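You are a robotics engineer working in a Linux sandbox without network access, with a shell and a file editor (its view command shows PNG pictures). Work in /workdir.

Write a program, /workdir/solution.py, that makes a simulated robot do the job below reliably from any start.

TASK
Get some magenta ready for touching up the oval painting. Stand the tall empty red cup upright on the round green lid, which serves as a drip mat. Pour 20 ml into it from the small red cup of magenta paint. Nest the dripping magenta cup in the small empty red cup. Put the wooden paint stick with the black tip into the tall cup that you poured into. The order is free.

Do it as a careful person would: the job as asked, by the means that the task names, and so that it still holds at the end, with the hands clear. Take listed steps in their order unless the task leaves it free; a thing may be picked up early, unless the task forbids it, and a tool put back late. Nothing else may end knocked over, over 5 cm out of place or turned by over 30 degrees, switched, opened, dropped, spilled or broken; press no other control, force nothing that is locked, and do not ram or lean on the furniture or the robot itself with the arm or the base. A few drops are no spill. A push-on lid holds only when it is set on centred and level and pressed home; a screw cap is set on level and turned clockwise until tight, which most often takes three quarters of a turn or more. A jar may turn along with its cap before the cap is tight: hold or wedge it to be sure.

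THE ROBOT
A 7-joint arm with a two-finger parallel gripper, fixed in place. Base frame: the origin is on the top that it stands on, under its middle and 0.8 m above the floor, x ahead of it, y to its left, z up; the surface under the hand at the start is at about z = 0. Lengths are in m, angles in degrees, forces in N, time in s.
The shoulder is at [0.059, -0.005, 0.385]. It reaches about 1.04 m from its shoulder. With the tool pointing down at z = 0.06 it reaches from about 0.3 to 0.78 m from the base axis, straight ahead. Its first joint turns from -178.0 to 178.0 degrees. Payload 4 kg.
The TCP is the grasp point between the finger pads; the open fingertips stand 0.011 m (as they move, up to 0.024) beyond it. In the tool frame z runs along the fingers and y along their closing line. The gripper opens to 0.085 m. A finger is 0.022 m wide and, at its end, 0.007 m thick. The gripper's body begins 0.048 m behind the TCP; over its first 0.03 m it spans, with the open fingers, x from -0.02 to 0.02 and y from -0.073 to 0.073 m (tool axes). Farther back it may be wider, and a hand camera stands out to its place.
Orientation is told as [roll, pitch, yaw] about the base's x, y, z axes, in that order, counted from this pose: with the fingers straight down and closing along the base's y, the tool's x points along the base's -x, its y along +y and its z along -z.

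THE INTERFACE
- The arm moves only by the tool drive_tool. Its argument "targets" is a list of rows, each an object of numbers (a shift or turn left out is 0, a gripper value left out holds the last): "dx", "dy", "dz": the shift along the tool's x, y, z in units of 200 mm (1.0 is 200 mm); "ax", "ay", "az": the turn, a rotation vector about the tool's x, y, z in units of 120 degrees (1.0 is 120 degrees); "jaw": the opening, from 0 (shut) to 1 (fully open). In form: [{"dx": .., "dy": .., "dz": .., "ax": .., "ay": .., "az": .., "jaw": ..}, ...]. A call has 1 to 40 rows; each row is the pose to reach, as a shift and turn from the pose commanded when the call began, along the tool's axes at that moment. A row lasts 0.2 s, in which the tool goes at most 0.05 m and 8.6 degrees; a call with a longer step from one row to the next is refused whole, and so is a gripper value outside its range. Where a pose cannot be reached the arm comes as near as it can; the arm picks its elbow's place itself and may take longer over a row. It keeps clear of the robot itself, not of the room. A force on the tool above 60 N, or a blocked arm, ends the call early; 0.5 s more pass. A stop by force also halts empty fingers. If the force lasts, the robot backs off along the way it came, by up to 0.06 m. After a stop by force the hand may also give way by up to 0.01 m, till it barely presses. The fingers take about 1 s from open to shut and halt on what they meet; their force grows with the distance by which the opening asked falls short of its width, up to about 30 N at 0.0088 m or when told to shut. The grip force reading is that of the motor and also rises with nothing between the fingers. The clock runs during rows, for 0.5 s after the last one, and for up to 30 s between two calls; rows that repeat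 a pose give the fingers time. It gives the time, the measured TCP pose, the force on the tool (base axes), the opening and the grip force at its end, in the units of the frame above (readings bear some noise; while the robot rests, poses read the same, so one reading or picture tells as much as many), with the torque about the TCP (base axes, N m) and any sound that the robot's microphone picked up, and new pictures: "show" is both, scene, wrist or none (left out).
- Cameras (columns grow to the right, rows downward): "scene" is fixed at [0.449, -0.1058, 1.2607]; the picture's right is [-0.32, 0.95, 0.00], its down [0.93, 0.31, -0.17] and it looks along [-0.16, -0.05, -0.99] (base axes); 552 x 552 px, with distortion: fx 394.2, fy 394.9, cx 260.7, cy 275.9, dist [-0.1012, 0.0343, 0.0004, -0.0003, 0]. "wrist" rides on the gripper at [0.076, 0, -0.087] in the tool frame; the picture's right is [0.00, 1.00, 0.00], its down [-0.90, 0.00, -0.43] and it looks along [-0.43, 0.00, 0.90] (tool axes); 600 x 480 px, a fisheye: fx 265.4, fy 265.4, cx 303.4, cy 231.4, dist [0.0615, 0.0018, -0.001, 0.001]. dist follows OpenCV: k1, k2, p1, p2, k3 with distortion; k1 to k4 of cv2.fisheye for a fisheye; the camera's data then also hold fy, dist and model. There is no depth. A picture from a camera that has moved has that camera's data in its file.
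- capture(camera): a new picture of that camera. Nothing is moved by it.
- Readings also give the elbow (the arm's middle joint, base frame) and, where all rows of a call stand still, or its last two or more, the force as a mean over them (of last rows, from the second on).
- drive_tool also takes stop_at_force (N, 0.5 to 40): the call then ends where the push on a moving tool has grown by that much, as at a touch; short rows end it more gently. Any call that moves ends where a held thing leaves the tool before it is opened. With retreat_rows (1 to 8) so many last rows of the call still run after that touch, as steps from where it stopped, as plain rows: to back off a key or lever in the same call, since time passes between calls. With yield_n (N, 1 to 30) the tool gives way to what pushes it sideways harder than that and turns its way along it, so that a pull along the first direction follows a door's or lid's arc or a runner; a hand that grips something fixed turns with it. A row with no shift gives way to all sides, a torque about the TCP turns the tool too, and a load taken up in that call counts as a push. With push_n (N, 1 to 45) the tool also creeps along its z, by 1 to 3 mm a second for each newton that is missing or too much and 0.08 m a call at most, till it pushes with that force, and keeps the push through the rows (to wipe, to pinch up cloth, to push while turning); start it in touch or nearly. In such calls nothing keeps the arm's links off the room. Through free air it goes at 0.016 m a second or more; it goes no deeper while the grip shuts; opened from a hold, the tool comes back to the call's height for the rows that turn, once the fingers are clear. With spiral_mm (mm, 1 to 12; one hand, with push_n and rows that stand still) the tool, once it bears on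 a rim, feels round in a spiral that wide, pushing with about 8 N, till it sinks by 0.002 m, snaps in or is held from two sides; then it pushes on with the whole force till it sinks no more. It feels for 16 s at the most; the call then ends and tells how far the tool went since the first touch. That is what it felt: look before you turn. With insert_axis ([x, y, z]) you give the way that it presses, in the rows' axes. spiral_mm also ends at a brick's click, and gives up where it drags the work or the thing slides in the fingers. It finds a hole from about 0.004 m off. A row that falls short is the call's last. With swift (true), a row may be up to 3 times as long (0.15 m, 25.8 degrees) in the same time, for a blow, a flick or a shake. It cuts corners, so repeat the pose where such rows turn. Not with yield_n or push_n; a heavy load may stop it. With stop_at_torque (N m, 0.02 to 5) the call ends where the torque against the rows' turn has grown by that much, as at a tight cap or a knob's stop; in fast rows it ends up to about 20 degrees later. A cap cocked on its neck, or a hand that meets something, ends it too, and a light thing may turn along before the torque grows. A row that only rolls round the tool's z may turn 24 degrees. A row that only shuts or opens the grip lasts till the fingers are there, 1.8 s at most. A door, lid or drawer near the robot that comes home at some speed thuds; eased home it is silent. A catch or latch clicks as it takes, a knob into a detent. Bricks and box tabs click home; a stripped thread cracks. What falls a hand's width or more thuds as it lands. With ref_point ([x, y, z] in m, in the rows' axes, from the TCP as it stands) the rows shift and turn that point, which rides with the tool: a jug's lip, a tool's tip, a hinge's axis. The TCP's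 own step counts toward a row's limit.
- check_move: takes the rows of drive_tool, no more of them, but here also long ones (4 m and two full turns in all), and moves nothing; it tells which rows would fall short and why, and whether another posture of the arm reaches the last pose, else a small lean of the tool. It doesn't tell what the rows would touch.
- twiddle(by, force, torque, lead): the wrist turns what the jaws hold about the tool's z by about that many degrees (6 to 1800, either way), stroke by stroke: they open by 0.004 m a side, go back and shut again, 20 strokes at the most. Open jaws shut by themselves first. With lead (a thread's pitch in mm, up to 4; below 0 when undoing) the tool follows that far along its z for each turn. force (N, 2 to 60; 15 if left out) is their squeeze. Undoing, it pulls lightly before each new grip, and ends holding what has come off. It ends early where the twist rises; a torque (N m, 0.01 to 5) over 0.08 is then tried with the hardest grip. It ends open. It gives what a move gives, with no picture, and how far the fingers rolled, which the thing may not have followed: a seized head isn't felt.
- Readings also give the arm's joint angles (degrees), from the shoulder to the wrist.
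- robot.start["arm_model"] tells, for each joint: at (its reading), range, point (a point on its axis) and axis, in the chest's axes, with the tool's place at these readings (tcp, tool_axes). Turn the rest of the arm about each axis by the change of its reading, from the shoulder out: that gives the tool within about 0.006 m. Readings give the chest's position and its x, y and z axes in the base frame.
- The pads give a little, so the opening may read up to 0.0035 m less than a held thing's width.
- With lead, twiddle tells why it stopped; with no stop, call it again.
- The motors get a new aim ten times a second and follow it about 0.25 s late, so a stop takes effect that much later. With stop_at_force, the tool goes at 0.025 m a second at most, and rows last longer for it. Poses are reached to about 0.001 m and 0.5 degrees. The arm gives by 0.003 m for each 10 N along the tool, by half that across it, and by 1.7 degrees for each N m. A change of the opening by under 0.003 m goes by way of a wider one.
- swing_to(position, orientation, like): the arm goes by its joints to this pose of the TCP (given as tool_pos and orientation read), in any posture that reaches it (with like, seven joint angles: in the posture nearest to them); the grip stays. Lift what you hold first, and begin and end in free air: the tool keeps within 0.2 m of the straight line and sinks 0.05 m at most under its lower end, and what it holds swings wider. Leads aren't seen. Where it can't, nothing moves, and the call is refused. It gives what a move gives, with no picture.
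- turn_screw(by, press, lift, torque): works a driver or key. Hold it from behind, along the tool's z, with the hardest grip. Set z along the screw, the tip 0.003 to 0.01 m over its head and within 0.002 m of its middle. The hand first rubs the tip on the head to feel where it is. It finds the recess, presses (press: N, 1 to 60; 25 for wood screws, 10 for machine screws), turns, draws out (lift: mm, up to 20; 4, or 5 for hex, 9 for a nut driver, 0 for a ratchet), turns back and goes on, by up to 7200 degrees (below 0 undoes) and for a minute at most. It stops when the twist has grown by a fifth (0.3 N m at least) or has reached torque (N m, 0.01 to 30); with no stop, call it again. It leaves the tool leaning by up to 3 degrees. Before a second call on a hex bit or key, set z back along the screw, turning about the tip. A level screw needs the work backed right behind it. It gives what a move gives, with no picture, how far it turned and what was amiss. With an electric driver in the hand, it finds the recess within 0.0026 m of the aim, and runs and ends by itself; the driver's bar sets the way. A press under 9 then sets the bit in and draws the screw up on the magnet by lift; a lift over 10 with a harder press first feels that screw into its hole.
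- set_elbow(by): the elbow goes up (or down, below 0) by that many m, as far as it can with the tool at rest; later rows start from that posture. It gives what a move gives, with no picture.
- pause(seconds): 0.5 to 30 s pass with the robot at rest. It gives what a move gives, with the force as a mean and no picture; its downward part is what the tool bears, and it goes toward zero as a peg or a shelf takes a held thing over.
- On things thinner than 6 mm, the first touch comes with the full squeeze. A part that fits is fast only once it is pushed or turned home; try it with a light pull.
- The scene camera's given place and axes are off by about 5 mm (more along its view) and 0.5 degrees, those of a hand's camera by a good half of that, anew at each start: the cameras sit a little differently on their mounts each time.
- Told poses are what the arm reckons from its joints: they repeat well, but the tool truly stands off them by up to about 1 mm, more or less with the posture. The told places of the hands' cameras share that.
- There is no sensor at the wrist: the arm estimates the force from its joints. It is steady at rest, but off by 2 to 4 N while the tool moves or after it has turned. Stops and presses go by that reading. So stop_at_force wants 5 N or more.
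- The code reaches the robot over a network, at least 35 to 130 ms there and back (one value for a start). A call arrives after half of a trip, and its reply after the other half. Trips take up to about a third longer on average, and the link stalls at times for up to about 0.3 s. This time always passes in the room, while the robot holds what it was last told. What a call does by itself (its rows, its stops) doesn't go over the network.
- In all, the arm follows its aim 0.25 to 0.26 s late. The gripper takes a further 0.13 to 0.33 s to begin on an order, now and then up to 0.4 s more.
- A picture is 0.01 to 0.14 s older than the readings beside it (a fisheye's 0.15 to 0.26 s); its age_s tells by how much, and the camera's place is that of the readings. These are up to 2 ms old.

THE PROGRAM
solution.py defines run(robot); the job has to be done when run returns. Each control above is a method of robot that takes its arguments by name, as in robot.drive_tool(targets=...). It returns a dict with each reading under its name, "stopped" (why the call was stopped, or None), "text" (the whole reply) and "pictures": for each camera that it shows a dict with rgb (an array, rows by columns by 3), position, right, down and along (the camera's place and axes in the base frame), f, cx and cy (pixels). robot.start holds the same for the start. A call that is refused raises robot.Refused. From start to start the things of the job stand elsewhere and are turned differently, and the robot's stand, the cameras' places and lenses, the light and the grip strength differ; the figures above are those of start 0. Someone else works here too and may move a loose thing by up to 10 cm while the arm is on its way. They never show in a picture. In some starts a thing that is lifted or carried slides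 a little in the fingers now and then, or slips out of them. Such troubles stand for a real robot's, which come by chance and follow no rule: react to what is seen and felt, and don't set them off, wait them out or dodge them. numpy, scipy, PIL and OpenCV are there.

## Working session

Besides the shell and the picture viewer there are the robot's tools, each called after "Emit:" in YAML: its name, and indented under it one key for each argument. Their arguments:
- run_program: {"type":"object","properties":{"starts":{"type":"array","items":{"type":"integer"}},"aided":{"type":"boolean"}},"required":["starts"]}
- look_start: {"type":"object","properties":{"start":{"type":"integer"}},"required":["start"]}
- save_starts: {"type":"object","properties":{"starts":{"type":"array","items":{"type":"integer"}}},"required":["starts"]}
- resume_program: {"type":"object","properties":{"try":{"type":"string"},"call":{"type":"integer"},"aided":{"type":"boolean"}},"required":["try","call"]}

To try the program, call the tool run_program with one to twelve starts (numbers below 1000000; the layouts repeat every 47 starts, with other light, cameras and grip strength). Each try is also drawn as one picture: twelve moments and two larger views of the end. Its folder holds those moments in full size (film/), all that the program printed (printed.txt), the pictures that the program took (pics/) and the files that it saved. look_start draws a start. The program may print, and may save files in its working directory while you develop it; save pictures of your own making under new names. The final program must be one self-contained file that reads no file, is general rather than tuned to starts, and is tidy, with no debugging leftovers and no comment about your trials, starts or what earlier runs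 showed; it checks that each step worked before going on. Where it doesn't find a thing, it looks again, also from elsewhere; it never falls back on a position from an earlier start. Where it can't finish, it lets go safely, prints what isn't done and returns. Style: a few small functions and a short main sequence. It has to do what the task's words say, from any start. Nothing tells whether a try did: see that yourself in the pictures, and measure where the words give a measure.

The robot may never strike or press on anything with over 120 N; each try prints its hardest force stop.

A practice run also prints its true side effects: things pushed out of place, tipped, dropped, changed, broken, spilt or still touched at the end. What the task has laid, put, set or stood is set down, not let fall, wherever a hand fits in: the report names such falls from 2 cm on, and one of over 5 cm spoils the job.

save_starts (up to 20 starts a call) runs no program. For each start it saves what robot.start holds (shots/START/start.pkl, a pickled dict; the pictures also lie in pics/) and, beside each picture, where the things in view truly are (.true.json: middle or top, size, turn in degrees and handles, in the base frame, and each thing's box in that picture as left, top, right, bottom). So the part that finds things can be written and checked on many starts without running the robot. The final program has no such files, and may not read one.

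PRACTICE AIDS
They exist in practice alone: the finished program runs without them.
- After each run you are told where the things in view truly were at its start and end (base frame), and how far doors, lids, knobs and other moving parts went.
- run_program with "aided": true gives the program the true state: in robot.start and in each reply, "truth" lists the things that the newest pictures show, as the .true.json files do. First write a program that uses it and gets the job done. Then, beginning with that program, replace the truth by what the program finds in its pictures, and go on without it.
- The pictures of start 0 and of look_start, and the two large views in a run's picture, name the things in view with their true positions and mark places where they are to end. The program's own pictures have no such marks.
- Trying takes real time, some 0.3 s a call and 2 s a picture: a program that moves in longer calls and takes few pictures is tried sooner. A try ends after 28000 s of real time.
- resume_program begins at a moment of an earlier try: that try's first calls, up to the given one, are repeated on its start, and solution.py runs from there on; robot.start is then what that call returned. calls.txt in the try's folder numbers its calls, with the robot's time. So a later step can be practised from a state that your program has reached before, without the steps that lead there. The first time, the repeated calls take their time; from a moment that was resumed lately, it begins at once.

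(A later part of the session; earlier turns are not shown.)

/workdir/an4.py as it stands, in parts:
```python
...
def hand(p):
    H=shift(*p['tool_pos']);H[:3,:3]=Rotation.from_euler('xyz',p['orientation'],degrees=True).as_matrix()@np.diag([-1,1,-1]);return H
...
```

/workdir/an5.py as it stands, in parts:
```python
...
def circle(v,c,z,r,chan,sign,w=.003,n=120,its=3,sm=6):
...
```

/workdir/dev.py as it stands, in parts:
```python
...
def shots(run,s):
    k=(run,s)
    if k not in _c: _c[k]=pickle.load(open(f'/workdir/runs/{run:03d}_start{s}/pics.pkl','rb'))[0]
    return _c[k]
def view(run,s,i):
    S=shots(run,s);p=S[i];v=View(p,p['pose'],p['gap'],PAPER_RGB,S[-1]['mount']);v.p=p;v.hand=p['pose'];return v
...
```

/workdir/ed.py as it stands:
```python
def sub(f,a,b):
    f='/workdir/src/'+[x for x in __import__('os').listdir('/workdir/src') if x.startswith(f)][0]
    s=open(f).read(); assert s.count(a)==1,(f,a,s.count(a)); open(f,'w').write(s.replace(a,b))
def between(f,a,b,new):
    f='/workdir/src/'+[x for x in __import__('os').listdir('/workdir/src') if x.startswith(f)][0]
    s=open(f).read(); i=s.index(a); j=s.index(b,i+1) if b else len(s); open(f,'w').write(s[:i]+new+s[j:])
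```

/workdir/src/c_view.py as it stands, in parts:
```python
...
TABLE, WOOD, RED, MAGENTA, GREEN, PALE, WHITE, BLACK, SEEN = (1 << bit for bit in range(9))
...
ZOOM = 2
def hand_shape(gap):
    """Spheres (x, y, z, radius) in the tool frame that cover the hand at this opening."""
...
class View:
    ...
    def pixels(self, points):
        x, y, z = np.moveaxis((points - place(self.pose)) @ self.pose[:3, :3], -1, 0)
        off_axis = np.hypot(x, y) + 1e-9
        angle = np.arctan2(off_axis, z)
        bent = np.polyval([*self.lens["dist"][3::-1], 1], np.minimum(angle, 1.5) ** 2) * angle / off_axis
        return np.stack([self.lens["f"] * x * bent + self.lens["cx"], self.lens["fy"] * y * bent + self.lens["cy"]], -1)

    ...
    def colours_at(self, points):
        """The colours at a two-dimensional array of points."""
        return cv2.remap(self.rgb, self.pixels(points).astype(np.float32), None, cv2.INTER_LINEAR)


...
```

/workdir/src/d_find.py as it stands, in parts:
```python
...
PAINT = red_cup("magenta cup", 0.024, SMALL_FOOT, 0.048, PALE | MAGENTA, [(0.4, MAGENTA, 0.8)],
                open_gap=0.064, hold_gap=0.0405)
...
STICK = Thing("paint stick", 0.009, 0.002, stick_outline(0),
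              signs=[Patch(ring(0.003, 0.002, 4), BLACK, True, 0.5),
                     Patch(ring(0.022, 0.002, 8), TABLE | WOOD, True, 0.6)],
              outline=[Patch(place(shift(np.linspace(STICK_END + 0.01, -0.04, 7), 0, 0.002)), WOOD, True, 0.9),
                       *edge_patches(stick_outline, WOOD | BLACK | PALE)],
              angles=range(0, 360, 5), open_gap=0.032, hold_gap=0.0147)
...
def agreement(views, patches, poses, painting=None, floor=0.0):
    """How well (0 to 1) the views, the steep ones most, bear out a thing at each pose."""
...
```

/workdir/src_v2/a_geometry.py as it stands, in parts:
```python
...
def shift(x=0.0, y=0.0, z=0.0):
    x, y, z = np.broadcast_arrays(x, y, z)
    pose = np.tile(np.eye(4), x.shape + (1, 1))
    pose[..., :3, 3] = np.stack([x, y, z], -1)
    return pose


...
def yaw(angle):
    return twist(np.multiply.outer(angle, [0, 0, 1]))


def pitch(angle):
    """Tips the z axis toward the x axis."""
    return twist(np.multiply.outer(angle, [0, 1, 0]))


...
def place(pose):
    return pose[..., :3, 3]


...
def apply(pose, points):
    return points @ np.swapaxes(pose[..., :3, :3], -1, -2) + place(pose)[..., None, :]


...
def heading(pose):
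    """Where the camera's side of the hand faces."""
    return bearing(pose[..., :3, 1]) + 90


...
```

View /workdir/v/m.jpg

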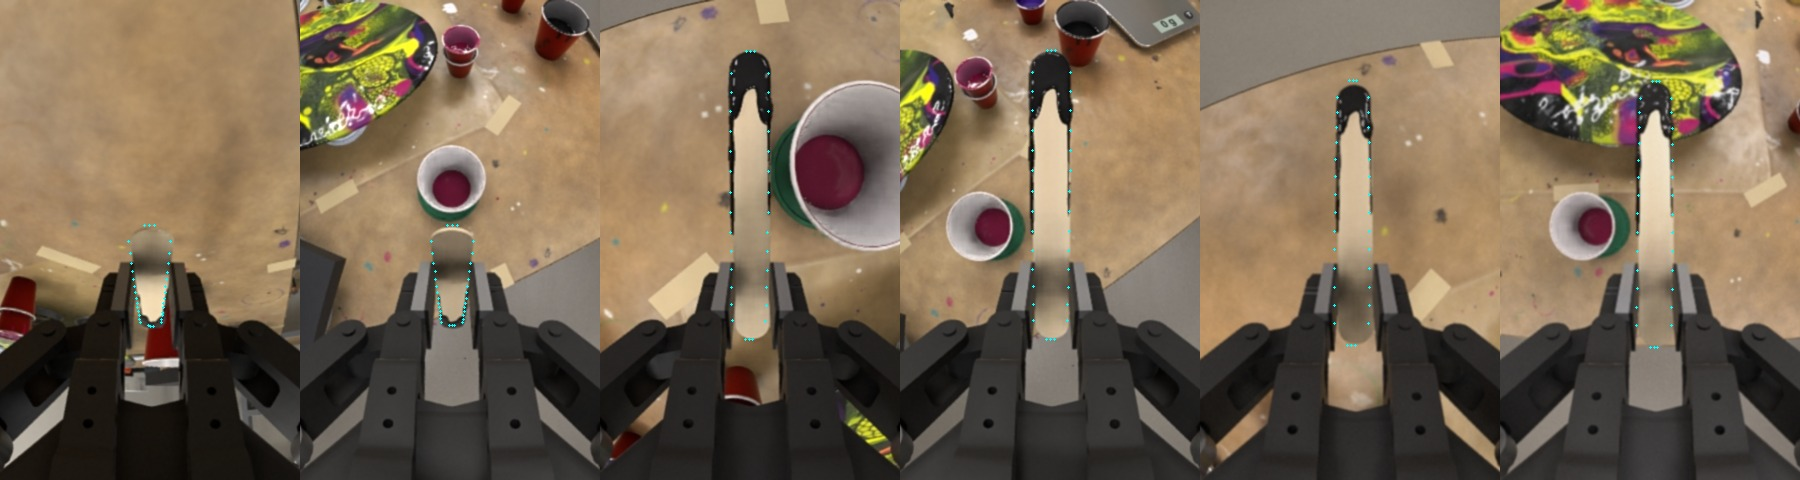

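```bash
cd /workdir; cp -r src src_v3; cat > /tmp/e.py <<'EOF'
from ed import *
between('c', "        seen = np.zeros_like(self.classes)\n", "    def pixels(self, points):", '''        seen = self.free_pixels(hand, gap)
        self.classes = np.where(seen, self.classes | SEEN, 0).astype(np.uint16)

    def free_pixels(self, hand, gap):
        """The part of the picture that shows neither the hand nor the lens's dark border."""
        free = np.zeros(self.classes.shape, np.uint8)
        scale = 1.15 * ZOOM * self.lens["f"]
        cv2.circle(free, (int(ZOOM * self.lens["cx"]), int(ZOOM * self.lens["cy"])), int(scale), 1, -1)
        spheres = hand_shape(gap)
        spheres = spheres[spheres[:, 2] > -0.09]
        centres = apply(hand, spheres[:, :3])
        sizes = scale * np.arcsin(spheres[:, 3] / norm(centres - place(self.pose), axis=1))
        for centre, size in zip(ZOOM * self.pixels(centres), sizes):
            cv2.circle(free, tuple(centre.astype(int).tolist()), int(size), 0, -1)
        side = np.array([(x, 0.47 * gap, z) for x, z in ((0.011, 0.024), (-0.011, 0.024), (-0.011, -0.02))])
        slot = apply(hand, np.r_[side, side[::-1] * [1, -1, 1]])
        cv2.fillPoly(free, [(ZOOM * self.pixels(slot)).astype(np.int32)], 1)
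        free[[0, -1]] = free[:, [0, -1]] = 0
        return free > 0

''')
EOF
PYTHONPATH=. python /tmp/e.py; cat > t15.py <<'EOF'
exec(open('dev.py').read())
A=np.arange(-21,22,3)
print('          ',A)
for s in (8,10,38,60,61,68,83,84,88):
    S=shots(41,s); g=None
    for i,p in enumerate(S):
        if p['held']!='paint stick': g=None; continue
        if g is None: g=p['grip']
        v=view(41,s,i)
        T=shift(-.11,0,.001)@pitch(A)@shift(.11,0,-.001)
        sc=agreement([v],STICK.outline,v.hand@inv(g)@T)
        t=p['truth'].get('paint stick'); P=v.hand@inv(g)
        e=apply(inv(P),np.array([t['centre']]))[0]*1e3 if t else 0
        print('%3d %2d %3d %d'%(s,i,round(np.degrees(np.arctan2(g[0,2],-g[2,2]))),g[1,1]>0),(sc*100).astype(int),np.round(e))
EOF
python t15.py; cat > t16.py <<'EOF'
exec(open('dev.py').read())
import re
def near_arc(v,g):
    sides=v.hand@inv(g)@yaw(heading(g)+np.linspace(-40,40,21))
    off=np.arange(-.015,.015,.0002)
    pts=place(sides[:,None]@shift(PAINT.radius+off,0,PAINT.height))
    b=v.colours_at(pts)[...,2]
    d=ndimage.gaussian_filter1d(np.log(b+20),3,axis=1,order=1)
    k=off[d.argmin(axis=1)]
    return np.median(k)*1e3, np.percentile(k,[25,75])*1e3, off[d.mean(0).argmin()]*1e3
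for f in sorted(glob.glob('runs/04[01]_*/pics.pkl')):
    r,s=map(int,re.findall(r'(\d+)_start(\d+)',f)[0])
    S=shots(r,s); g=None; o=[]
    for i,p in enumerate(S):
        if p['held']!='magenta cup': g=None; continue
        if g is None: g=p['grip']; o.append('| lean %d'%round(np.degrees(np.arctan2((yaw(-heading(g))@g)[0,2],-g[2,2]))))
        v=view(r,s,i); m=near_arc(v,g); P=v.hand@inv(g); t=p['truth']['cup of magenta paint']
        o.append('%d:%.1f/%.1f(%d)'%(i,m[0],m[2],t['tilt']-round(np.degrees(np.arccos(min(P[2,2],1))))))
    print(r,s,*o)
EOF
python t16.py
```

```text
           [-21 -18 -15 -12  -9  -6  -3   0   3   6   9  12  15  18  21]
  8 34 -15 1 [17 19 16 19 22 25 29 34 42 45 37 41 35 33 33] [-62.  -1.   1.]
  8 35 -15 1 [25 26 28 25 25 25 25 29 22 23 21 22 15 10  5] [-63.  -2.   1.]
 10 38 -15 0 [45 49 53 61 64 68 74 72 68 62 56 50 52 41 36] [-62.  -0.   1.]
 10 42 -15 0 [45 51 57 62 65 67 71 78 74 64 58 56 49 41 38] [-63.   1.   1.]
 10 46 -15 0 [46 44 51 58 65 65 70 76 67 62 54 50 47 43 40] [-63.   0.   1.]
 38 35  30 1 [0 0 0 0 0 0 0 1 3 4 5 3 3 2 0] [-62.   1.   1.]
 38 36  30 1 [14 10 11 10 14 20 20 17 21 13 14  7  4  0  0] [-61.   1.   1.]
 38 52 -30 0 [15 20 30 49 48 49 67 72 62 58 50 41 25 28 27] [-60.   1.   1.]
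 38 68  15 0 [43 45 49 49 55 60 70 69 61 59 61 54 57 56 55] [-62.   2.   1.]
 38 69  15 0 [36 38 36 40 42 46 51 47 48 45 43 43 40 39 42] [-62.   0.   0.]
 60 34  15 1 [ 0  0  0  3  4  9 14 21 23 26 25 22 19 15  8] [-62.  -1.   1.]
 60 35  15 1 [24 23 22 28 23 26 32 28 28 27 26 23 13 11  9] [-62.  -0.   0.]
 61 34  15 0 [44 43 42 44 50 56 58 56 56 52 57 61 58 63 58] [-63.   0.   1.]
 61 35  15 0 [21 23 24 27 27 27 30 32 25 22 22 18 15 21 18] [-62.   1.   2.]
 68 34 -15 0 [32 32 28 39 50 51 56 57 74 64 58 51 52 48 47] [-67.  -1.   1.]
 68 35 -15 0 [10 10 10 18 17 18 18 20 18 17 22 21 23 25 23] [-67.  -1.  -2.]
 83 34  30 0 [30 33 34 31 37 37 40 43 46 40 37 36 36 34 36] [-60.  -1.  -1.]
 83 62  30 0 [39 42 44 42 44 46 47 45 44 40 41 40 40 39 38] [-61.  -0.   1.]
 83 66  30 0 [27 30 33 32 34 36 36 41 36 33 33 33 31 31 31] [-62.  -0.   1.]
 83 67  30 0 [53 55 58 58 62 64 65 69 64 60 56 56 50 46 46] [-62.   0.   1.]
 84 49  30 1 [0 0 0 0 0 0 0 1 3 3 3 4 3 4 1] [-60.  -1.   1.]
 84 50  30 1 [14 10 13 11 17 24 31 34 27 14 10  6  3  0  0] [-60.  -0.   1.]
 88 34 -30 1 [11 12 14 19 26 19 19 20 23 25 33 41 45 39 34] [-62.   0.   0.]
 88 35 -30 1 [16 17 18 19 18 21 21 23 23 23 23 24 20 20 21] [-62.  -0.  -4.]
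40 10 | lean 20 26:1.6/1.8(0) 27:1.8/1.8(-1) 28:4.8/9.0(1) | lean 20 34:2.6/2.8(0) 35:4.4/8.6(0) | lean 20 41:2.4/2.4(-1) 42:2.2/-7.4(-1)
40 26
40 3 | lean 20 31:1.8/2.2(0) 32:1.8/2.0(0) 33:2.0/2.0(0) 34:2.2/2.2(0) 35:1.8/2.0(4) 36:2.0/2.0(4) 37:1.8/1.8(6) 38:1.8/2.0(7)
40 35 | lean 20 28:2.0/1.8(0) 29:1.8/1.8(0) 30:2.0/2.0(0) 31:0.8/0.6(4) 32:0.4/0.4(4) 33:-0.8/-0.8(4)
40 38
40 8 | lean 20 25:-4.2/-6.4(0) 26:0.4/-8.2(5) 27:-4.4/-4.4(11) 28:-4.4/-4.4(11) 29:-4.4/-4.4(11) 30:-4.2/-4.4(11) 31:-8.6/-8.6(14) 32:-8.4/-8.4(14) 33:-8.4/-8.4(15) 34:-10.8/-11.0(16) 35:-10.6/-10.6(16)
41 10 | lean -20 29:3.0/2.8(0) 30:2.0/2.0(0) 31:3.8/3.4(0) 32:2.4/2.2(0) 33:2.8/2.8(0)
41 26
41 38 | lean 0 26:1.8/2.0(0) 27:2.2/2.4(0) 28:1.4/2.4(0) 29:2.0/2.0(1) 30:1.8/1.6(0)
41 60 | lean 0 25:4.0/4.0(0) 26:3.8/4.0(0) 27:3.8/4.0(0) 28:4.0/4.2(0) 29:3.8/3.8(0)
41 61 | lean -10 25:1.0/1.0(0) 26:0.4/0.4(0) 27:0.8/0.6(-1) 28:0.2/0.2(1) 29:1.2/1.0(0)
41 63 | lean 10 37:1.0/1.2(0) 38:1.4/1.4(0) 39:1.4/1.4(-1) 40:1.2/1.2(0) 41:1.4/1.2(0) 42:-0.2/-0.2(11) 43:0.0/0.0(11) 44:-5.6/-5.6(31) 45:-5.6/-5.6(30)
41 68 | lean -10 25:1.4/1.2(0) 26:1.6/1.6(0) 27:2.0/2.0(0) 28:1.4/1.2(0) 29:1.2/1.0(0)
41 79 | lean -20 25:2.2/2.0(0) 26:2.6/2.4(0) 27:2.4/2.2(0) 28:2.8/2.8(0) 29:2.2/2.0(0)
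41 8 | lean 0 25:1.2/1.2(0) 26:1.2/1.2(0) 27:-2.8/-2.8(0) 28:0.8/0.8(-1) 29:0.8/0.8(0)
41 83 | lean 0 25:2.4/2.2(0) 26:2.4/2.4(0) 27:2.0/2.0(-1) 28:2.2/2.0(0) 29:2.2/2.2(0)
41 84 | lean 0 40:1.6/1.8(0) 41:2.6/2.6(0) 42:2.0/2.2(0) 43:2.6/2.6(0) 44:1.8/1.6(0)
41 88 | lean -20 25:2.6/2.6(0) 26:4.2/4.0(4) 27:4.2/4.0(1) 28:3.8/3.8(4) 29:4.8/4.8(4)
```

```bash
cd /workdir && cat src/a_geometry.py src/b_arm.py src/c_view.py src/d_find.py
```

```text
"""Stand the tall cup on the lid, pour 20 ml of magenta into it, nest the magenta cup, add the stick.

Poses are 4x4 matrices in the base frame, lengths are in metres and angles in degrees.
"""
from collections import namedtuple
from dataclasses import dataclass

import cv2
import numpy as np
from numpy.linalg import inv, norm
from scipy import ndimage, optimize, spatial
from scipy.spatial.transform import Rotation

SHOULDER = np.array([0.06, 0.0, 0.385])
UPPER_ARM, FOREARM, HAND_LENGTH = 0.4208, 0.3143, 0.31
MAX_GAP = 0.085


class Trouble(Exception):
    """A step did not go as planned; the message says how."""


class Lost(Trouble):
    """The thing is not in the fingers."""


class Stuck(Trouble):
    """The step cannot go on from the present grip, or with the thing lying as it does."""


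# ---------------------------------------------------------------- poses

def shift(x=0.0, y=0.0, z=0.0):
    x, y, z = np.broadcast_arrays(x, y, z)
    pose = np.tile(np.eye(4), x.shape + (1, 1))
    pose[..., :3, 3] = np.stack([x, y, z], -1)
    return pose


def twist(vector):
    """The turn by a rotation vector."""
    vector = np.asarray(vector, float)
    pose = shift(np.zeros(vector.shape[:-1]))
    turns = Rotation.from_rotvec(vector.reshape(-1, 3), degrees=True)
    pose[..., :3, :3] = turns.as_matrix().reshape(vector.shape + (3,))
    return pose


def yaw(angle):
    return twist(np.multiply.outer(angle, [0, 0, 1]))


def pitch(angle):
    """Tips the z axis toward the x axis."""
    return twist(np.multiply.outer(angle, [0, 1, 0]))


def lean(angle):
    """The hand pointing down with its camera toward +x, the fingers leaning that way by angle."""
    return pitch(-np.asarray(angle)) @ np.diag([1.0, -1, -1, 1])


def place(pose):
    return pose[..., :3, 3]


def turn_of(pose):
    vectors = Rotation.from_matrix(pose[..., :3, :3].reshape(-1, 3, 3)).as_rotvec(degrees=True)
    return vectors.reshape(pose.shape[:-2] + (3,))


def apply(pose, points):
    return points @ np.swapaxes(pose[..., :3, :3], -1, -2) + place(pose)[..., None, :]


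def bearing(vector):
    return np.degrees(np.arctan2(vector[..., 1], vector[..., 0]))


def wrap(angle):
    return (angle + 180) % 360 - 180


def heading(pose):
    """Where the camera's side of the hand faces."""
    return bearing(pose[..., :3, 1]) + 90


def ring(radius, z=0.0, count=36):
    angle = np.linspace(0, 2 * np.pi, count, endpoint=False)
    x, y, z = np.broadcast_arrays(np.multiply.outer(radius, np.cos(angle)),
                                  np.multiply.outer(radius, np.sin(angle)), np.asarray(z)[..., None])
    return np.stack([x, y, z], -1)


def blend(a, b, part):
    part = np.asarray(part)[..., None]
    pose = a @ twist(part * turn_of(inv(a) @ b))
    pose[..., :3, 3] = place(a) + part * (place(b) - place(a))
    return pose


def resample(path, parts):
    """The poses at these parts (0 to 1) of a path's length."""
    marks = np.r_[0, np.cumsum(row_counts(path))]
    index = np.interp(parts * marks[-1], marks, np.arange(len(path)))
    leg = np.minimum(index.astype(int), len(path) - 2)
    return blend(path[leg], path[leg + 1], index - leg)


def densify(path, rows=0.4):
    """The path's own poses and enough between them to test it for collisions."""
    path = np.asarray(path)
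    count = int(row_counts(path).sum() / rows) + 2
    return np.concatenate([path, resample(path, np.linspace(0, 1, count))])


def row_counts(path):
    """How many rows each leg of a path takes at full speed."""
    legs = inv(path[:-1]) @ path[1:]
    return np.maximum(norm(place(legs), axis=-1) / 0.048, norm(turn_of(legs), axis=-1) / 8.3) + 1e-6


# ---------------------------------------------------------------- the arm

def arm_posture(pose):
    """Wrist and elbow for this tool pose with the elbow up, and the wrist's bend."""
    wrist = place(pose) - HAND_LENGTH * pose[..., :3, 2]
    span = norm(wrist - SHOULDER, axis=-1, keepdims=True)
    along = (wrist - SHOULDER) / span
    up = [0, 0, 1] - along[..., 2:] * along
    part = (UPPER_ARM ** 2 - FOREARM ** 2 + span ** 2) / (2 * span)
    rise = np.sqrt(np.maximum(UPPER_ARM ** 2 - part ** 2, 0))
    elbow = SHOULDER + part * along + rise * up / norm(up, axis=-1, keepdims=True)
    cosine = np.sum((wrist - elbow) * pose[..., :3, 2], -1) / norm(wrist - elbow, axis=-1)
    return wrist, elbow, np.degrees(np.arccos(np.clip(cosine, -1, 1)))


def swivel(pose):
    """How far the camera is turned from facing away from the shoulder."""
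    return wrap(heading(pose) - bearing(arm_posture(pose)[0] - SHOULDER))


def joint_strain(pose):
    """0 where elbow and wrist have ample room, 1 where one of them comes to its end."""
    wrist, _, bend = arm_posture(pose)
    span = norm(wrist - SHOULDER, axis=-1)
    return np.max([(span - 0.68) / 0.049, (0.31 - span) / 0.055, (bend - 90) / 23], axis=0).clip(min=0)


def within_reach(pose):
    """The pose, moved toward or away from the shoulder if a joint would be near its end."""
    out = (place(pose) - SHOULDER) * [1, 1, 0]
    steps = np.maximum(np.arange(-40, 40) * 0.008, min(0.18 - norm(out), 0))
    options = shift(*np.outer(out / norm(out), steps)) @ pose
    return options[np.argmin(np.maximum(joint_strain(options), 0.6) + np.abs(steps))]


def swing(start, goal, height):
    """A path round the shoulder from above the start to above the goal, nowhere lower than the height."""
    part = np.linspace(0, 1, 16)
    ends = np.array([start, goal])
    offsets = place(ends) - SHOULDER
    radius = np.interp(part, [0, 1], norm(offsets[:, :2], axis=1))
    angle = np.radians(np.interp(part, [0, 1], bearing(offsets)))
    facing = bearing(offsets) + wrap(heading(ends) - bearing(offsets))
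    attitudes = yaw(-facing) @ shift(*-place(ends).T) @ ends
    z = np.maximum(np.interp(part, [0, 1], place(ends)[:, 2]), height)
    spots = shift(SHOULDER[0] + radius * np.cos(angle), SHOULDER[1] + radius * np.sin(angle), z)
    poses = spots @ yaw(np.interp(part, [0, 1], facing)) @ blend(*attitudes, part)
    return np.array([within_reach(pose) for pose in poses])


def arc(start, goal, height):
    over = swing(start, goal, height)
    climb = np.linspace(0, 1, 6)
    return np.concatenate([blend(start, over[0], climb[:-1]), over, blend(over[-1], goal, climb[1:])])


class Arm:
    """Drives the robot along paths of tool poses."""

    def __init__(self, robot):
        self.robot = robot
        self.note(robot.start)

    def note(self, reply):
        self.reply = reply
        self.gap = reply["finger_gap"]
        self.pose = shift(*reply["tool_pos"])
        turn = Rotation.from_euler("xyz", reply["orientation"], degrees=True)
        self.pose[:3, :3] = turn.as_matrix() @ np.diag([-1, 1, -1])

    def rows(self, path):
        steps = inv(self.pose) @ path
        values = np.c_[place(steps) / 0.2, turn_of(steps) / 120]
        return [dict(zip(("dx", "dy", "dz", "ax", "ay", "az"), row)) for row in values.tolist()]

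    def can_follow(self, path):
        path = np.array([self.pose, *path])
        count = int(np.clip(row_counts(path).sum() / 1.5, 2, 40))
        try:
            reply = self.robot.check_move(targets=self.rows(resample(path, np.linspace(0, 1, count + 1)[1:])))
        except self.robot.Refused:
            return False
        return "fall short" not in reply["text"]

    def follow(self, path, speed=1.0, **options):
        """Moves through the poses, easing in and out; says whether a force limit ended the move."""
        path = np.array([self.pose, *path])
        length = row_counts(path).sum()
        legs = int(np.ceil(length / min(28 * speed, 19)))
        count = int(np.ceil(length / legs / speed / 0.8)) + 1
        pace = np.minimum(np.minimum(np.arange(1, count + 1), np.arange(count, 0, -1)), count / 5)
        parts = np.r_[np.cumsum(pace) / pace.sum(), 1]
        for leg in range(legs):
            poses = resample(path, (leg + parts) / legs)
            self.note(self.robot.drive_tool(targets=self.rows(poses), **options))
            stopped = self.reply["stopped"]
            if stopped and "stop_at_force" in options and "as was asked" in stopped:
                return True
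            if stopped and "left the tool" in stopped:
                raise Lost(stopped)
            error = inv(self.pose) @ poses[-1]
            if stopped or norm(place(error)) > 0.006 or norm(turn_of(error)) > 3:
                raise Trouble(stopped or "the arm fell short of its aim")
        return False

    def set_gap(self, gap):
        self.note(self.robot.drive_tool(targets=[{"jaw": min(gap / MAX_GAP, 1.0)}]))
        self.pause(1.0)

    def pause(self, seconds):
        self.note(self.robot.pause(seconds=seconds))

    def is_wound(self):
        _, shoulder, upper_arm, *_ = self.reply["joint angles"]
        return shoulder < 0 or abs(upper_arm) > 35

    def unwind(self):
        """Brings the empty hand, camera outward, into the posture that leaves the joints most room."""
        here = bearing(place(self.pose) - SHOULDER)
        for angle in np.clip([here, here + 30, here - 30, 0], -80, 80).tolist():
            position = place(shift(*SHOULDER[:2]) @ yaw(angle) @ shift(0.46, 0, 0.37))
            try:
                return self.note(self.robot.swing_to(position=position.tolist(), orientation=[0, 0, wrap(angle + 180)],
                                                     like=[angle, 22, 0, 85, 0, 73, 0]))
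            except self.robot.Refused:
                continue


# ---------------------------------------------------------------- pictures

TABLE, WOOD, RED, MAGENTA, GREEN, PALE, WHITE, BLACK, SEEN = (1 << bit for bit in range(9))
PAPER_RGB = np.array([168, 138, 101], np.float32)
ZOOM = 2


def hand_shape(gap):
    """Spheres (x, y, z, radius) in the tool frame that cover the hand at this opening."""
    tip = np.interp(gap, [0, 0.03, 0.06, MAX_GAP], [0.024, 0.0235, 0.019, 0.011])
    side = gap / 2
    half = [(x, side + 0.004, tip - back, 0.005) for x in (-0.006, 0.006) for back in (0.005, 0.013, 0.021)]
    half += [(0, side + 0.006, tip - 0.033, 0.012), (0, side + 0.014, tip - 0.052, 0.018),
             (0, side / 2 + 0.034, -0.068, 0.02), (0, side / 2 + 0.012, -0.066, 0.023),
             (0, 0.03, -0.085, 0.028), (0.06, 0.026, -0.151, 0.024)]
    middle = [(0, 0, -0.075, 0.027), (-0.042, 0, -0.1, 0.022), (0.08, 0, -0.1, 0.021), (0.05, 0, -0.115, 0.02)]
    middle += [(0, 0, z, 0.04) for z in (-0.115, -0.15, -0.19, -0.23)] + [(0, 0, -0.275, 0.05), (0, 0, -0.31, 0.055)]
    return np.array(half + [(x, -y, z, radius) for x, y, z, radius in half] + middle)


def balanced(rgb, paper):
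    """The picture with its colours scaled so that the table paper is PAPER_RGB, and the paper's own colour."""
    rgb = cv2.GaussianBlur(rgb.astype(np.float32), (0, 0), 0.7)
    hue, saturation, value = cv2.split(cv2.cvtColor(rgb, cv2.COLOR_RGB2HSV))
    brown = (hue > 15) & (hue < 50) & (saturation > 0.25) & (saturation < 0.65) & (value > 70)
    if brown.mean() > 0.03:
        paper = np.median(rgb[brown], axis=0)
    return rgb * (PAPER_RGB / paper), paper


def colour_classes(rgb):
    hue, saturation, value = cv2.split(cv2.cvtColor(rgb, cv2.COLOR_RGB2HSV))

    def tinted(middle, spread, weakest, strongest, darkest):
        return ((np.abs(wrap(hue - middle)) < spread) & (saturation > weakest)
                & (saturation <= strongest) & (value > darkest))

    table = tinted(34, 13, 0.26, 0.62, 40).astype(np.uint8)
    classes = {TABLE: cv2.erode(table, np.ones((5, 5), np.uint8)),
               WOOD: tinted(34, 14, 0.15, 0.32, 130),
               RED: tinted(6, 13, 0.58, 1, 25),
               MAGENTA: tinted(330, 21, 0.2, 1, 45),
               GREEN: tinted(145, 30, 0.22, 1, 30),
               PALE: (saturation <= 0.2) & (value > 42),
               WHITE: (saturation <= 0.2) & (value > 110),
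               BLACK: (value < 80) & (saturation < 0.35)}
    return sum(mask.astype(np.uint16) * np.uint16(bit) for bit, mask in classes.items())


class View:
    """A picture of the wrist camera, its pixels sorted into colour classes."""

    def __init__(self, picture, hand, gap, paper, mount):
        self.lens = {key: picture[key] for key in ("f", "fy", "cx", "cy", "dist")}
        self.pose = shift(*picture["position"])
        self.pose[:3, :3] = np.transpose([picture[axis] for axis in ("right", "down", "along")])
        self.pose = self.pose @ mount
        self.rgb, self.paper = balanced(picture["rgb"], paper)
        self.classes = colour_classes(cv2.resize(self.rgb, None, fx=ZOOM, fy=ZOOM))
        seen = self.free_pixels(hand, gap)
        self.classes = np.where(seen, self.classes | SEEN, 0).astype(np.uint16)

    def free_pixels(self, hand, gap):
        """The part of the picture that shows neither the hand nor the lens's dark border."""
        free = np.zeros(self.classes.shape, np.uint8)
        scale = 1.15 * ZOOM * self.lens["f"]
        cv2.circle(free, (int(ZOOM * self.lens["cx"]), int(ZOOM * self.lens["cy"])), int(scale), 1, -1)
        spheres = hand_shape(gap)
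        spheres = spheres[spheres[:, 2] > -0.09]
        centres = apply(hand, spheres[:, :3])
        sizes = scale * np.arcsin(spheres[:, 3] / norm(centres - place(self.pose), axis=1))
        for centre, size in zip(ZOOM * self.pixels(centres), sizes):
            cv2.circle(free, tuple(centre.astype(int).tolist()), int(size), 0, -1)
        side = np.array([(x, 0.47 * gap, z) for x, z in ((0.011, 0.024), (-0.011, 0.024), (-0.011, -0.02))])
        slot = apply(hand, np.r_[side, side[::-1] * [1, -1, 1]])
        cv2.fillPoly(free, [(ZOOM * self.pixels(slot)).astype(np.int32)], 1)
        free[[0, -1]] = free[:, [0, -1]] = 0
        return free > 0

    def pixels(self, points):
        x, y, z = np.moveaxis((points - place(self.pose)) @ self.pose[:3, :3], -1, 0)
        off_axis = np.hypot(x, y) + 1e-9
        angle = np.arctan2(off_axis, z)
        bent = np.polyval([*self.lens["dist"][3::-1], 1], np.minimum(angle, 1.5) ** 2) * angle / off_axis
        return np.stack([self.lens["f"] * x * bent + self.lens["cx"], self.lens["fy"] * y * bent + self.lens["cy"]], -1)

    def hide(self, points):
        """Leaves out the part of the picture that a body with these points covers."""
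        hull = cv2.convexHull((ZOOM * self.pixels(points)).astype(np.int32))
        cv2.fillConvexPoly(self.classes, hull, 0)
        cv2.polylines(self.classes, [hull], True, 0, 6 * ZOOM)

    def classes_at(self, points):
        index = np.clip((self.pixels(points) + 0.5) * ZOOM, 0, np.array(self.classes.shape[::-1]) - 1).astype(int)
        return self.classes[index[..., 1], index[..., 0]]

    def colours_at(self, points):
        """The colours at a two-dimensional array of points."""
        return cv2.remap(self.rgb, self.pixels(points).astype(np.float32), None, cv2.INTER_LINEAR)


def table_grid(step, z=0.0):
    """Points all over the part of the room that the arm can reach."""
    x, y = np.meshgrid(np.arange(-0.3, 1.2, step), np.arange(-1.0, 1.0, step), indexing="ij")
    return np.stack([x, y, np.full_like(x, z)], -1)


def paper_marks(views):
    """Pairs of views, each with the places where both of them put the same marks on the table paper."""
    grid = table_grid(0.002)
    maps = []
    for view in views:
        grey = view.colours_at(grid).mean(axis=-1)
        detail = cv2.GaussianBlur(grey, (0, 0), 0.8) - cv2.GaussianBlur(grey, (0, 0), 5)
        paper = cv2.blur((view.classes_at(grid) & TABLE > 0).astype(np.float32), (15, 15)) > 0.85
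        maps.append((view, np.clip(128 + 4 * detail, 0, 255).astype(np.uint8), paper))
    for index, (first, image, paper) in enumerate(maps):
        for second, other, other_paper in maps[:index]:
            corners = cv2.goodFeaturesToTrack(image, 40, 0.05, 12, mask=(paper & other_paper).astype(np.uint8))
            if corners is None:
                continue
            there, found, misfit = cv2.calcOpticalFlowPyrLK(image, other, corners, None, winSize=(15, 15), maxLevel=1)
            good = (found[:, 0] > 0) & (misfit[:, 0] < 12) & (norm(there - corners, axis=-1)[:, 0] < 8)
            yield [(view, grid[0, 0] + 0.002 * spots[good, 0] @ [[0, 1, 0], [1, 0, 0]])
                   for view, spots in ((first, corners), (second, there))]


def mount_error(views):
    """How the camera truly sits against its told pose, found by making the views agree on the table."""
    pairs = [[(view.pose, apply(inv(view.pose), marks)) for view, marks in pair] for pair in paper_marks(views)]

    def correction(values):
        return shift(*0.003 * values[:3]) @ twist(0.3 * values[3:])

    def on_table(camera, sights):
        rays = sights @ camera[:3, :3].T
        return place(camera)[:2] - rays[:, :2] * place(camera)[2] / rays[:, 2:]

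    def misfits(values):
        fix = correction(values)
        gaps = [on_table(a @ fix, a_sights) - on_table(b @ fix, b_sights) for (a, a_sights), (b, b_sights) in pairs]
        return np.concatenate([values / 2, *(gap.ravel() / 0.001 for gap in gaps)])

    rough = optimize.least_squares(misfits, np.zeros(6), loss="soft_l1").x
    return correction(optimize.least_squares(misfits, rough, loss="cauchy").x)


# ---------------------------------------------------------------- finding things

Patch = namedtuple("Patch", "points classes wanted enough")

PAINTING_AXES = np.array([0.1935, 0.125])
STICK_TIP, STICK_END = 0.012, -0.138
SMALL_FOOT = 0.016
EDGE_STEPS = (0.001, 0.002, 0.0035)


@dataclass(eq=False)
class Thing:
    """A thing's frame is at its foot; the stick's lies in the black tip, with x pointing out of that end."""
    name: str
    radius: float
    height: float
    body: np.ndarray
    signs: list  # what shows it whichever way it is turned
    outline: list
    flank: tuple = ()  # what shows only from the side
    angles: range = range(1)
    open_gap: float = 0.0
    hold_gap: float = 0.0
    sag: float = 0.0  # how far it may sink in the fingers when it is lifted


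def edge_patches(outline, classes, inside=True):
    """The classes are seen on one side of outline(margin) and not on the other."""
    return [Patch(np.concatenate([outline(side * step) for step in EDGE_STEPS]), classes, (side < 0) == inside, 1)
            for side in (-1, 1)]


def red_cup(name, radius, foot, height, rim, signs, **grasp):
    """The signs are rings on the cup's mouth: (share of its radius, classes, share of the ring that shows them)."""
    body = ring(np.r_[foot / 2, np.linspace(foot, radius, 5)], np.r_[0, np.linspace(0, height, 5)], 16).reshape(-1, 3)
    signs = [Patch(ring(share * radius, height, 9), classes, True, enough) for share, classes, enough in signs]
    glare = 0.0017 if rim == PALE else 0.0003  # a white rim looks this much wider than it is
    outline = edge_patches(lambda margin: ring(radius + glare + margin, height), rim)
    flank = (Patch(ring(0.8 * foot, 0.2 * height, 5), RED, True, 0.1),)
    return Thing(name, radius, height, body, signs, outline, flank, **grasp)


def stick_outline(margin):
    half = 0.009 + margin
    sides = [(x, y, 0.002) for x in np.linspace(STICK_END + 0.012, 0, 14) for y in (-half, half)]
    ends = [(x, y, 0.002) for x in (STICK_END - margin, STICK_TIP + margin) for y in (-0.002, 0, 0.002)]
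    return np.array(sides + ends)


def painting_outline(margin, z=0.064, count=60):
    return ring(1.0, z, count) * [*(PAINTING_AXES + margin), 1]


TALL = red_cup("tall cup", 0.036, 0.024, 0.085, PALE, [(0.4, PALE | MAGENTA | WOOD, 0.8), (0.8, WHITE | WOOD, 0.6)],
               open_gap=0.082, hold_gap=0.0645, sag=0.018)
SPARE = red_cup("small empty cup", 0.024, SMALL_FOOT, 0.048, PALE, [(0.4, PALE, 0.8)], open_gap=0.064, hold_gap=0.0415)
PAINT = red_cup("magenta cup", 0.024, SMALL_FOOT, 0.048, PALE | MAGENTA, [(0.4, MAGENTA, 0.8)],
                open_gap=0.064, hold_gap=0.0405)
LID = Thing("green lid", 0.0445, 0.01, ring(np.linspace(0.01, 0.0445, 4), 0.01, 24).reshape(-1, 3),
            signs=[Patch(ring(radius, 0.01, 5), GREEN, True, 0.9) for radius in (0.015, 0.033)],
            outline=edge_patches(lambda margin: ring(0.0445 + 1.5 * margin, 0.01), GREEN))
STICK = Thing("paint stick", 0.009, 0.002, stick_outline(0),
              signs=[Patch(ring(0.003, 0.002, 4), BLACK, True, 0.5),
                     Patch(ring(0.022, 0.002, 8), TABLE | WOOD, True, 0.6)],
              outline=[Patch(place(shift(np.linspace(STICK_END + 0.01, -0.04, 7), 0, 0.002)), WOOD, True, 0.9),
                       *edge_patches(stick_outline, WOOD | BLACK | PALE)],
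              angles=range(0, 360, 5), open_gap=0.032, hold_gap=0.0147)
PAINTING = Thing("painting", 0.125, 0.066,
                 np.concatenate([painting_outline(0, 0.06, 240)]
                                + [painting_outline(-inset, 0.066, 240) for inset in np.arange(0, 0.125, 0.006)]),
                 signs=[Patch(ring(radius, 0.066, 8), TABLE | WOOD | PALE, False, 0.7) for radius in (0.05, 0.1)],
                 outline=edge_patches(lambda margin: painting_outline(2.5 * margin), TABLE | WOOD, inside=False),
                 angles=range(0, 180, 10))


def over_painting(points, painting, margin=0.0):
    local = (points[..., :2] - place(painting)[:2]) @ painting[:2, :2]
    return norm(local / (PAINTING_AXES + margin), axis=-1) < 1


def agreement(views, patches, poses, painting=None, floor=0.0):
    """How well (0 to 1) the views, the steep ones most, bear out a thing at each pose."""
    scores = np.ones(len(poses))
    for patch in patches:
        alive = np.flatnonzero(scores > floor)
        points = apply(poses[alive], patch.points)
        seen_share, right_share = np.full(len(alive), 0.01), 0
        for view in views:
            camera = place(view.pose)
            classes = view.classes_at(points)
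            seen = classes & SEEN > 0
            if painting is not None:
                part = (camera[2] - PAINTING.height) / (camera[2] - points[..., 2:])
                seen &= (part[..., 0] > 1) | ~over_painting(camera + part * (points - camera), painting, 0.003)
            sight = camera - place(poses)[alive]
            weight = (sight[:, 2] / norm(sight, axis=1)) ** 4
            seen_share += weight * seen.mean(axis=1)
            right_share += weight * (seen & ((classes & patch.classes > 0) == patch.wanted)).mean(axis=1)
        scores[alive] *= np.minimum(right_share / seen_share / patch.enough, 1)
    return scores


def refine(views, patches, pose, spread, painting=None):
    """The pose near this one that fits best, and its score; spread is the doubt in its shift and turn."""
    random = np.random.default_rng(0)
    middle, scatter = np.zeros(6), np.diag(np.square(spread))
    for _ in range(8):
        trials = random.multivariate_normal(middle, scatter, 15 * np.count_nonzero(spread) ** 2)
        scores = agreement(views, patches, pose @ shift(*trials.T[:3]) @ twist(trials[:, 3:]), painting)
        best = trials[np.argsort(scores)[-len(trials) // 7:]]
        middle, scatter = best.mean(axis=0), 0.15 * scatter + np.cov(best.T)
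    pose = pose @ shift(*middle[:3]) @ twist(middle[3:])
    return pose, agreement(views, patches, pose[None], painting)[0]


def search(views, thing, spots, painting=None, more_signs=()):
    """The best pose for a thing at about one of the spots, and its score."""
    signs = [*more_signs, *thing.signs]
    poses = shift(*spots.T)
    poses = poses[agreement(views, signs, poses, painting, floor=0.4) > 0.4]
    poses = (poses[:, None] @ yaw(list(thing.angles))).reshape(-1, 4, 4)
    scores = agreement(views, signs + thing.outline, poses, painting, floor=0.15)
    spread = [0.004, 0.004, 0, 0, 0, 3 * (len(thing.angles) > 1)]
    fits = [(None, 0.0)]
    while len(fits) < 4 and len(poses) and scores.max() > 0.4 * fits[-1][1]:
        best = poses[scores.argmax()]
        fits.append(refine(views, signs + thing.outline, best, spread, painting))
        scores[norm(place(poses) - place(best), axis=1) < 0.04] = 0
    return max(fits, key=lambda fit: fit[1])
```

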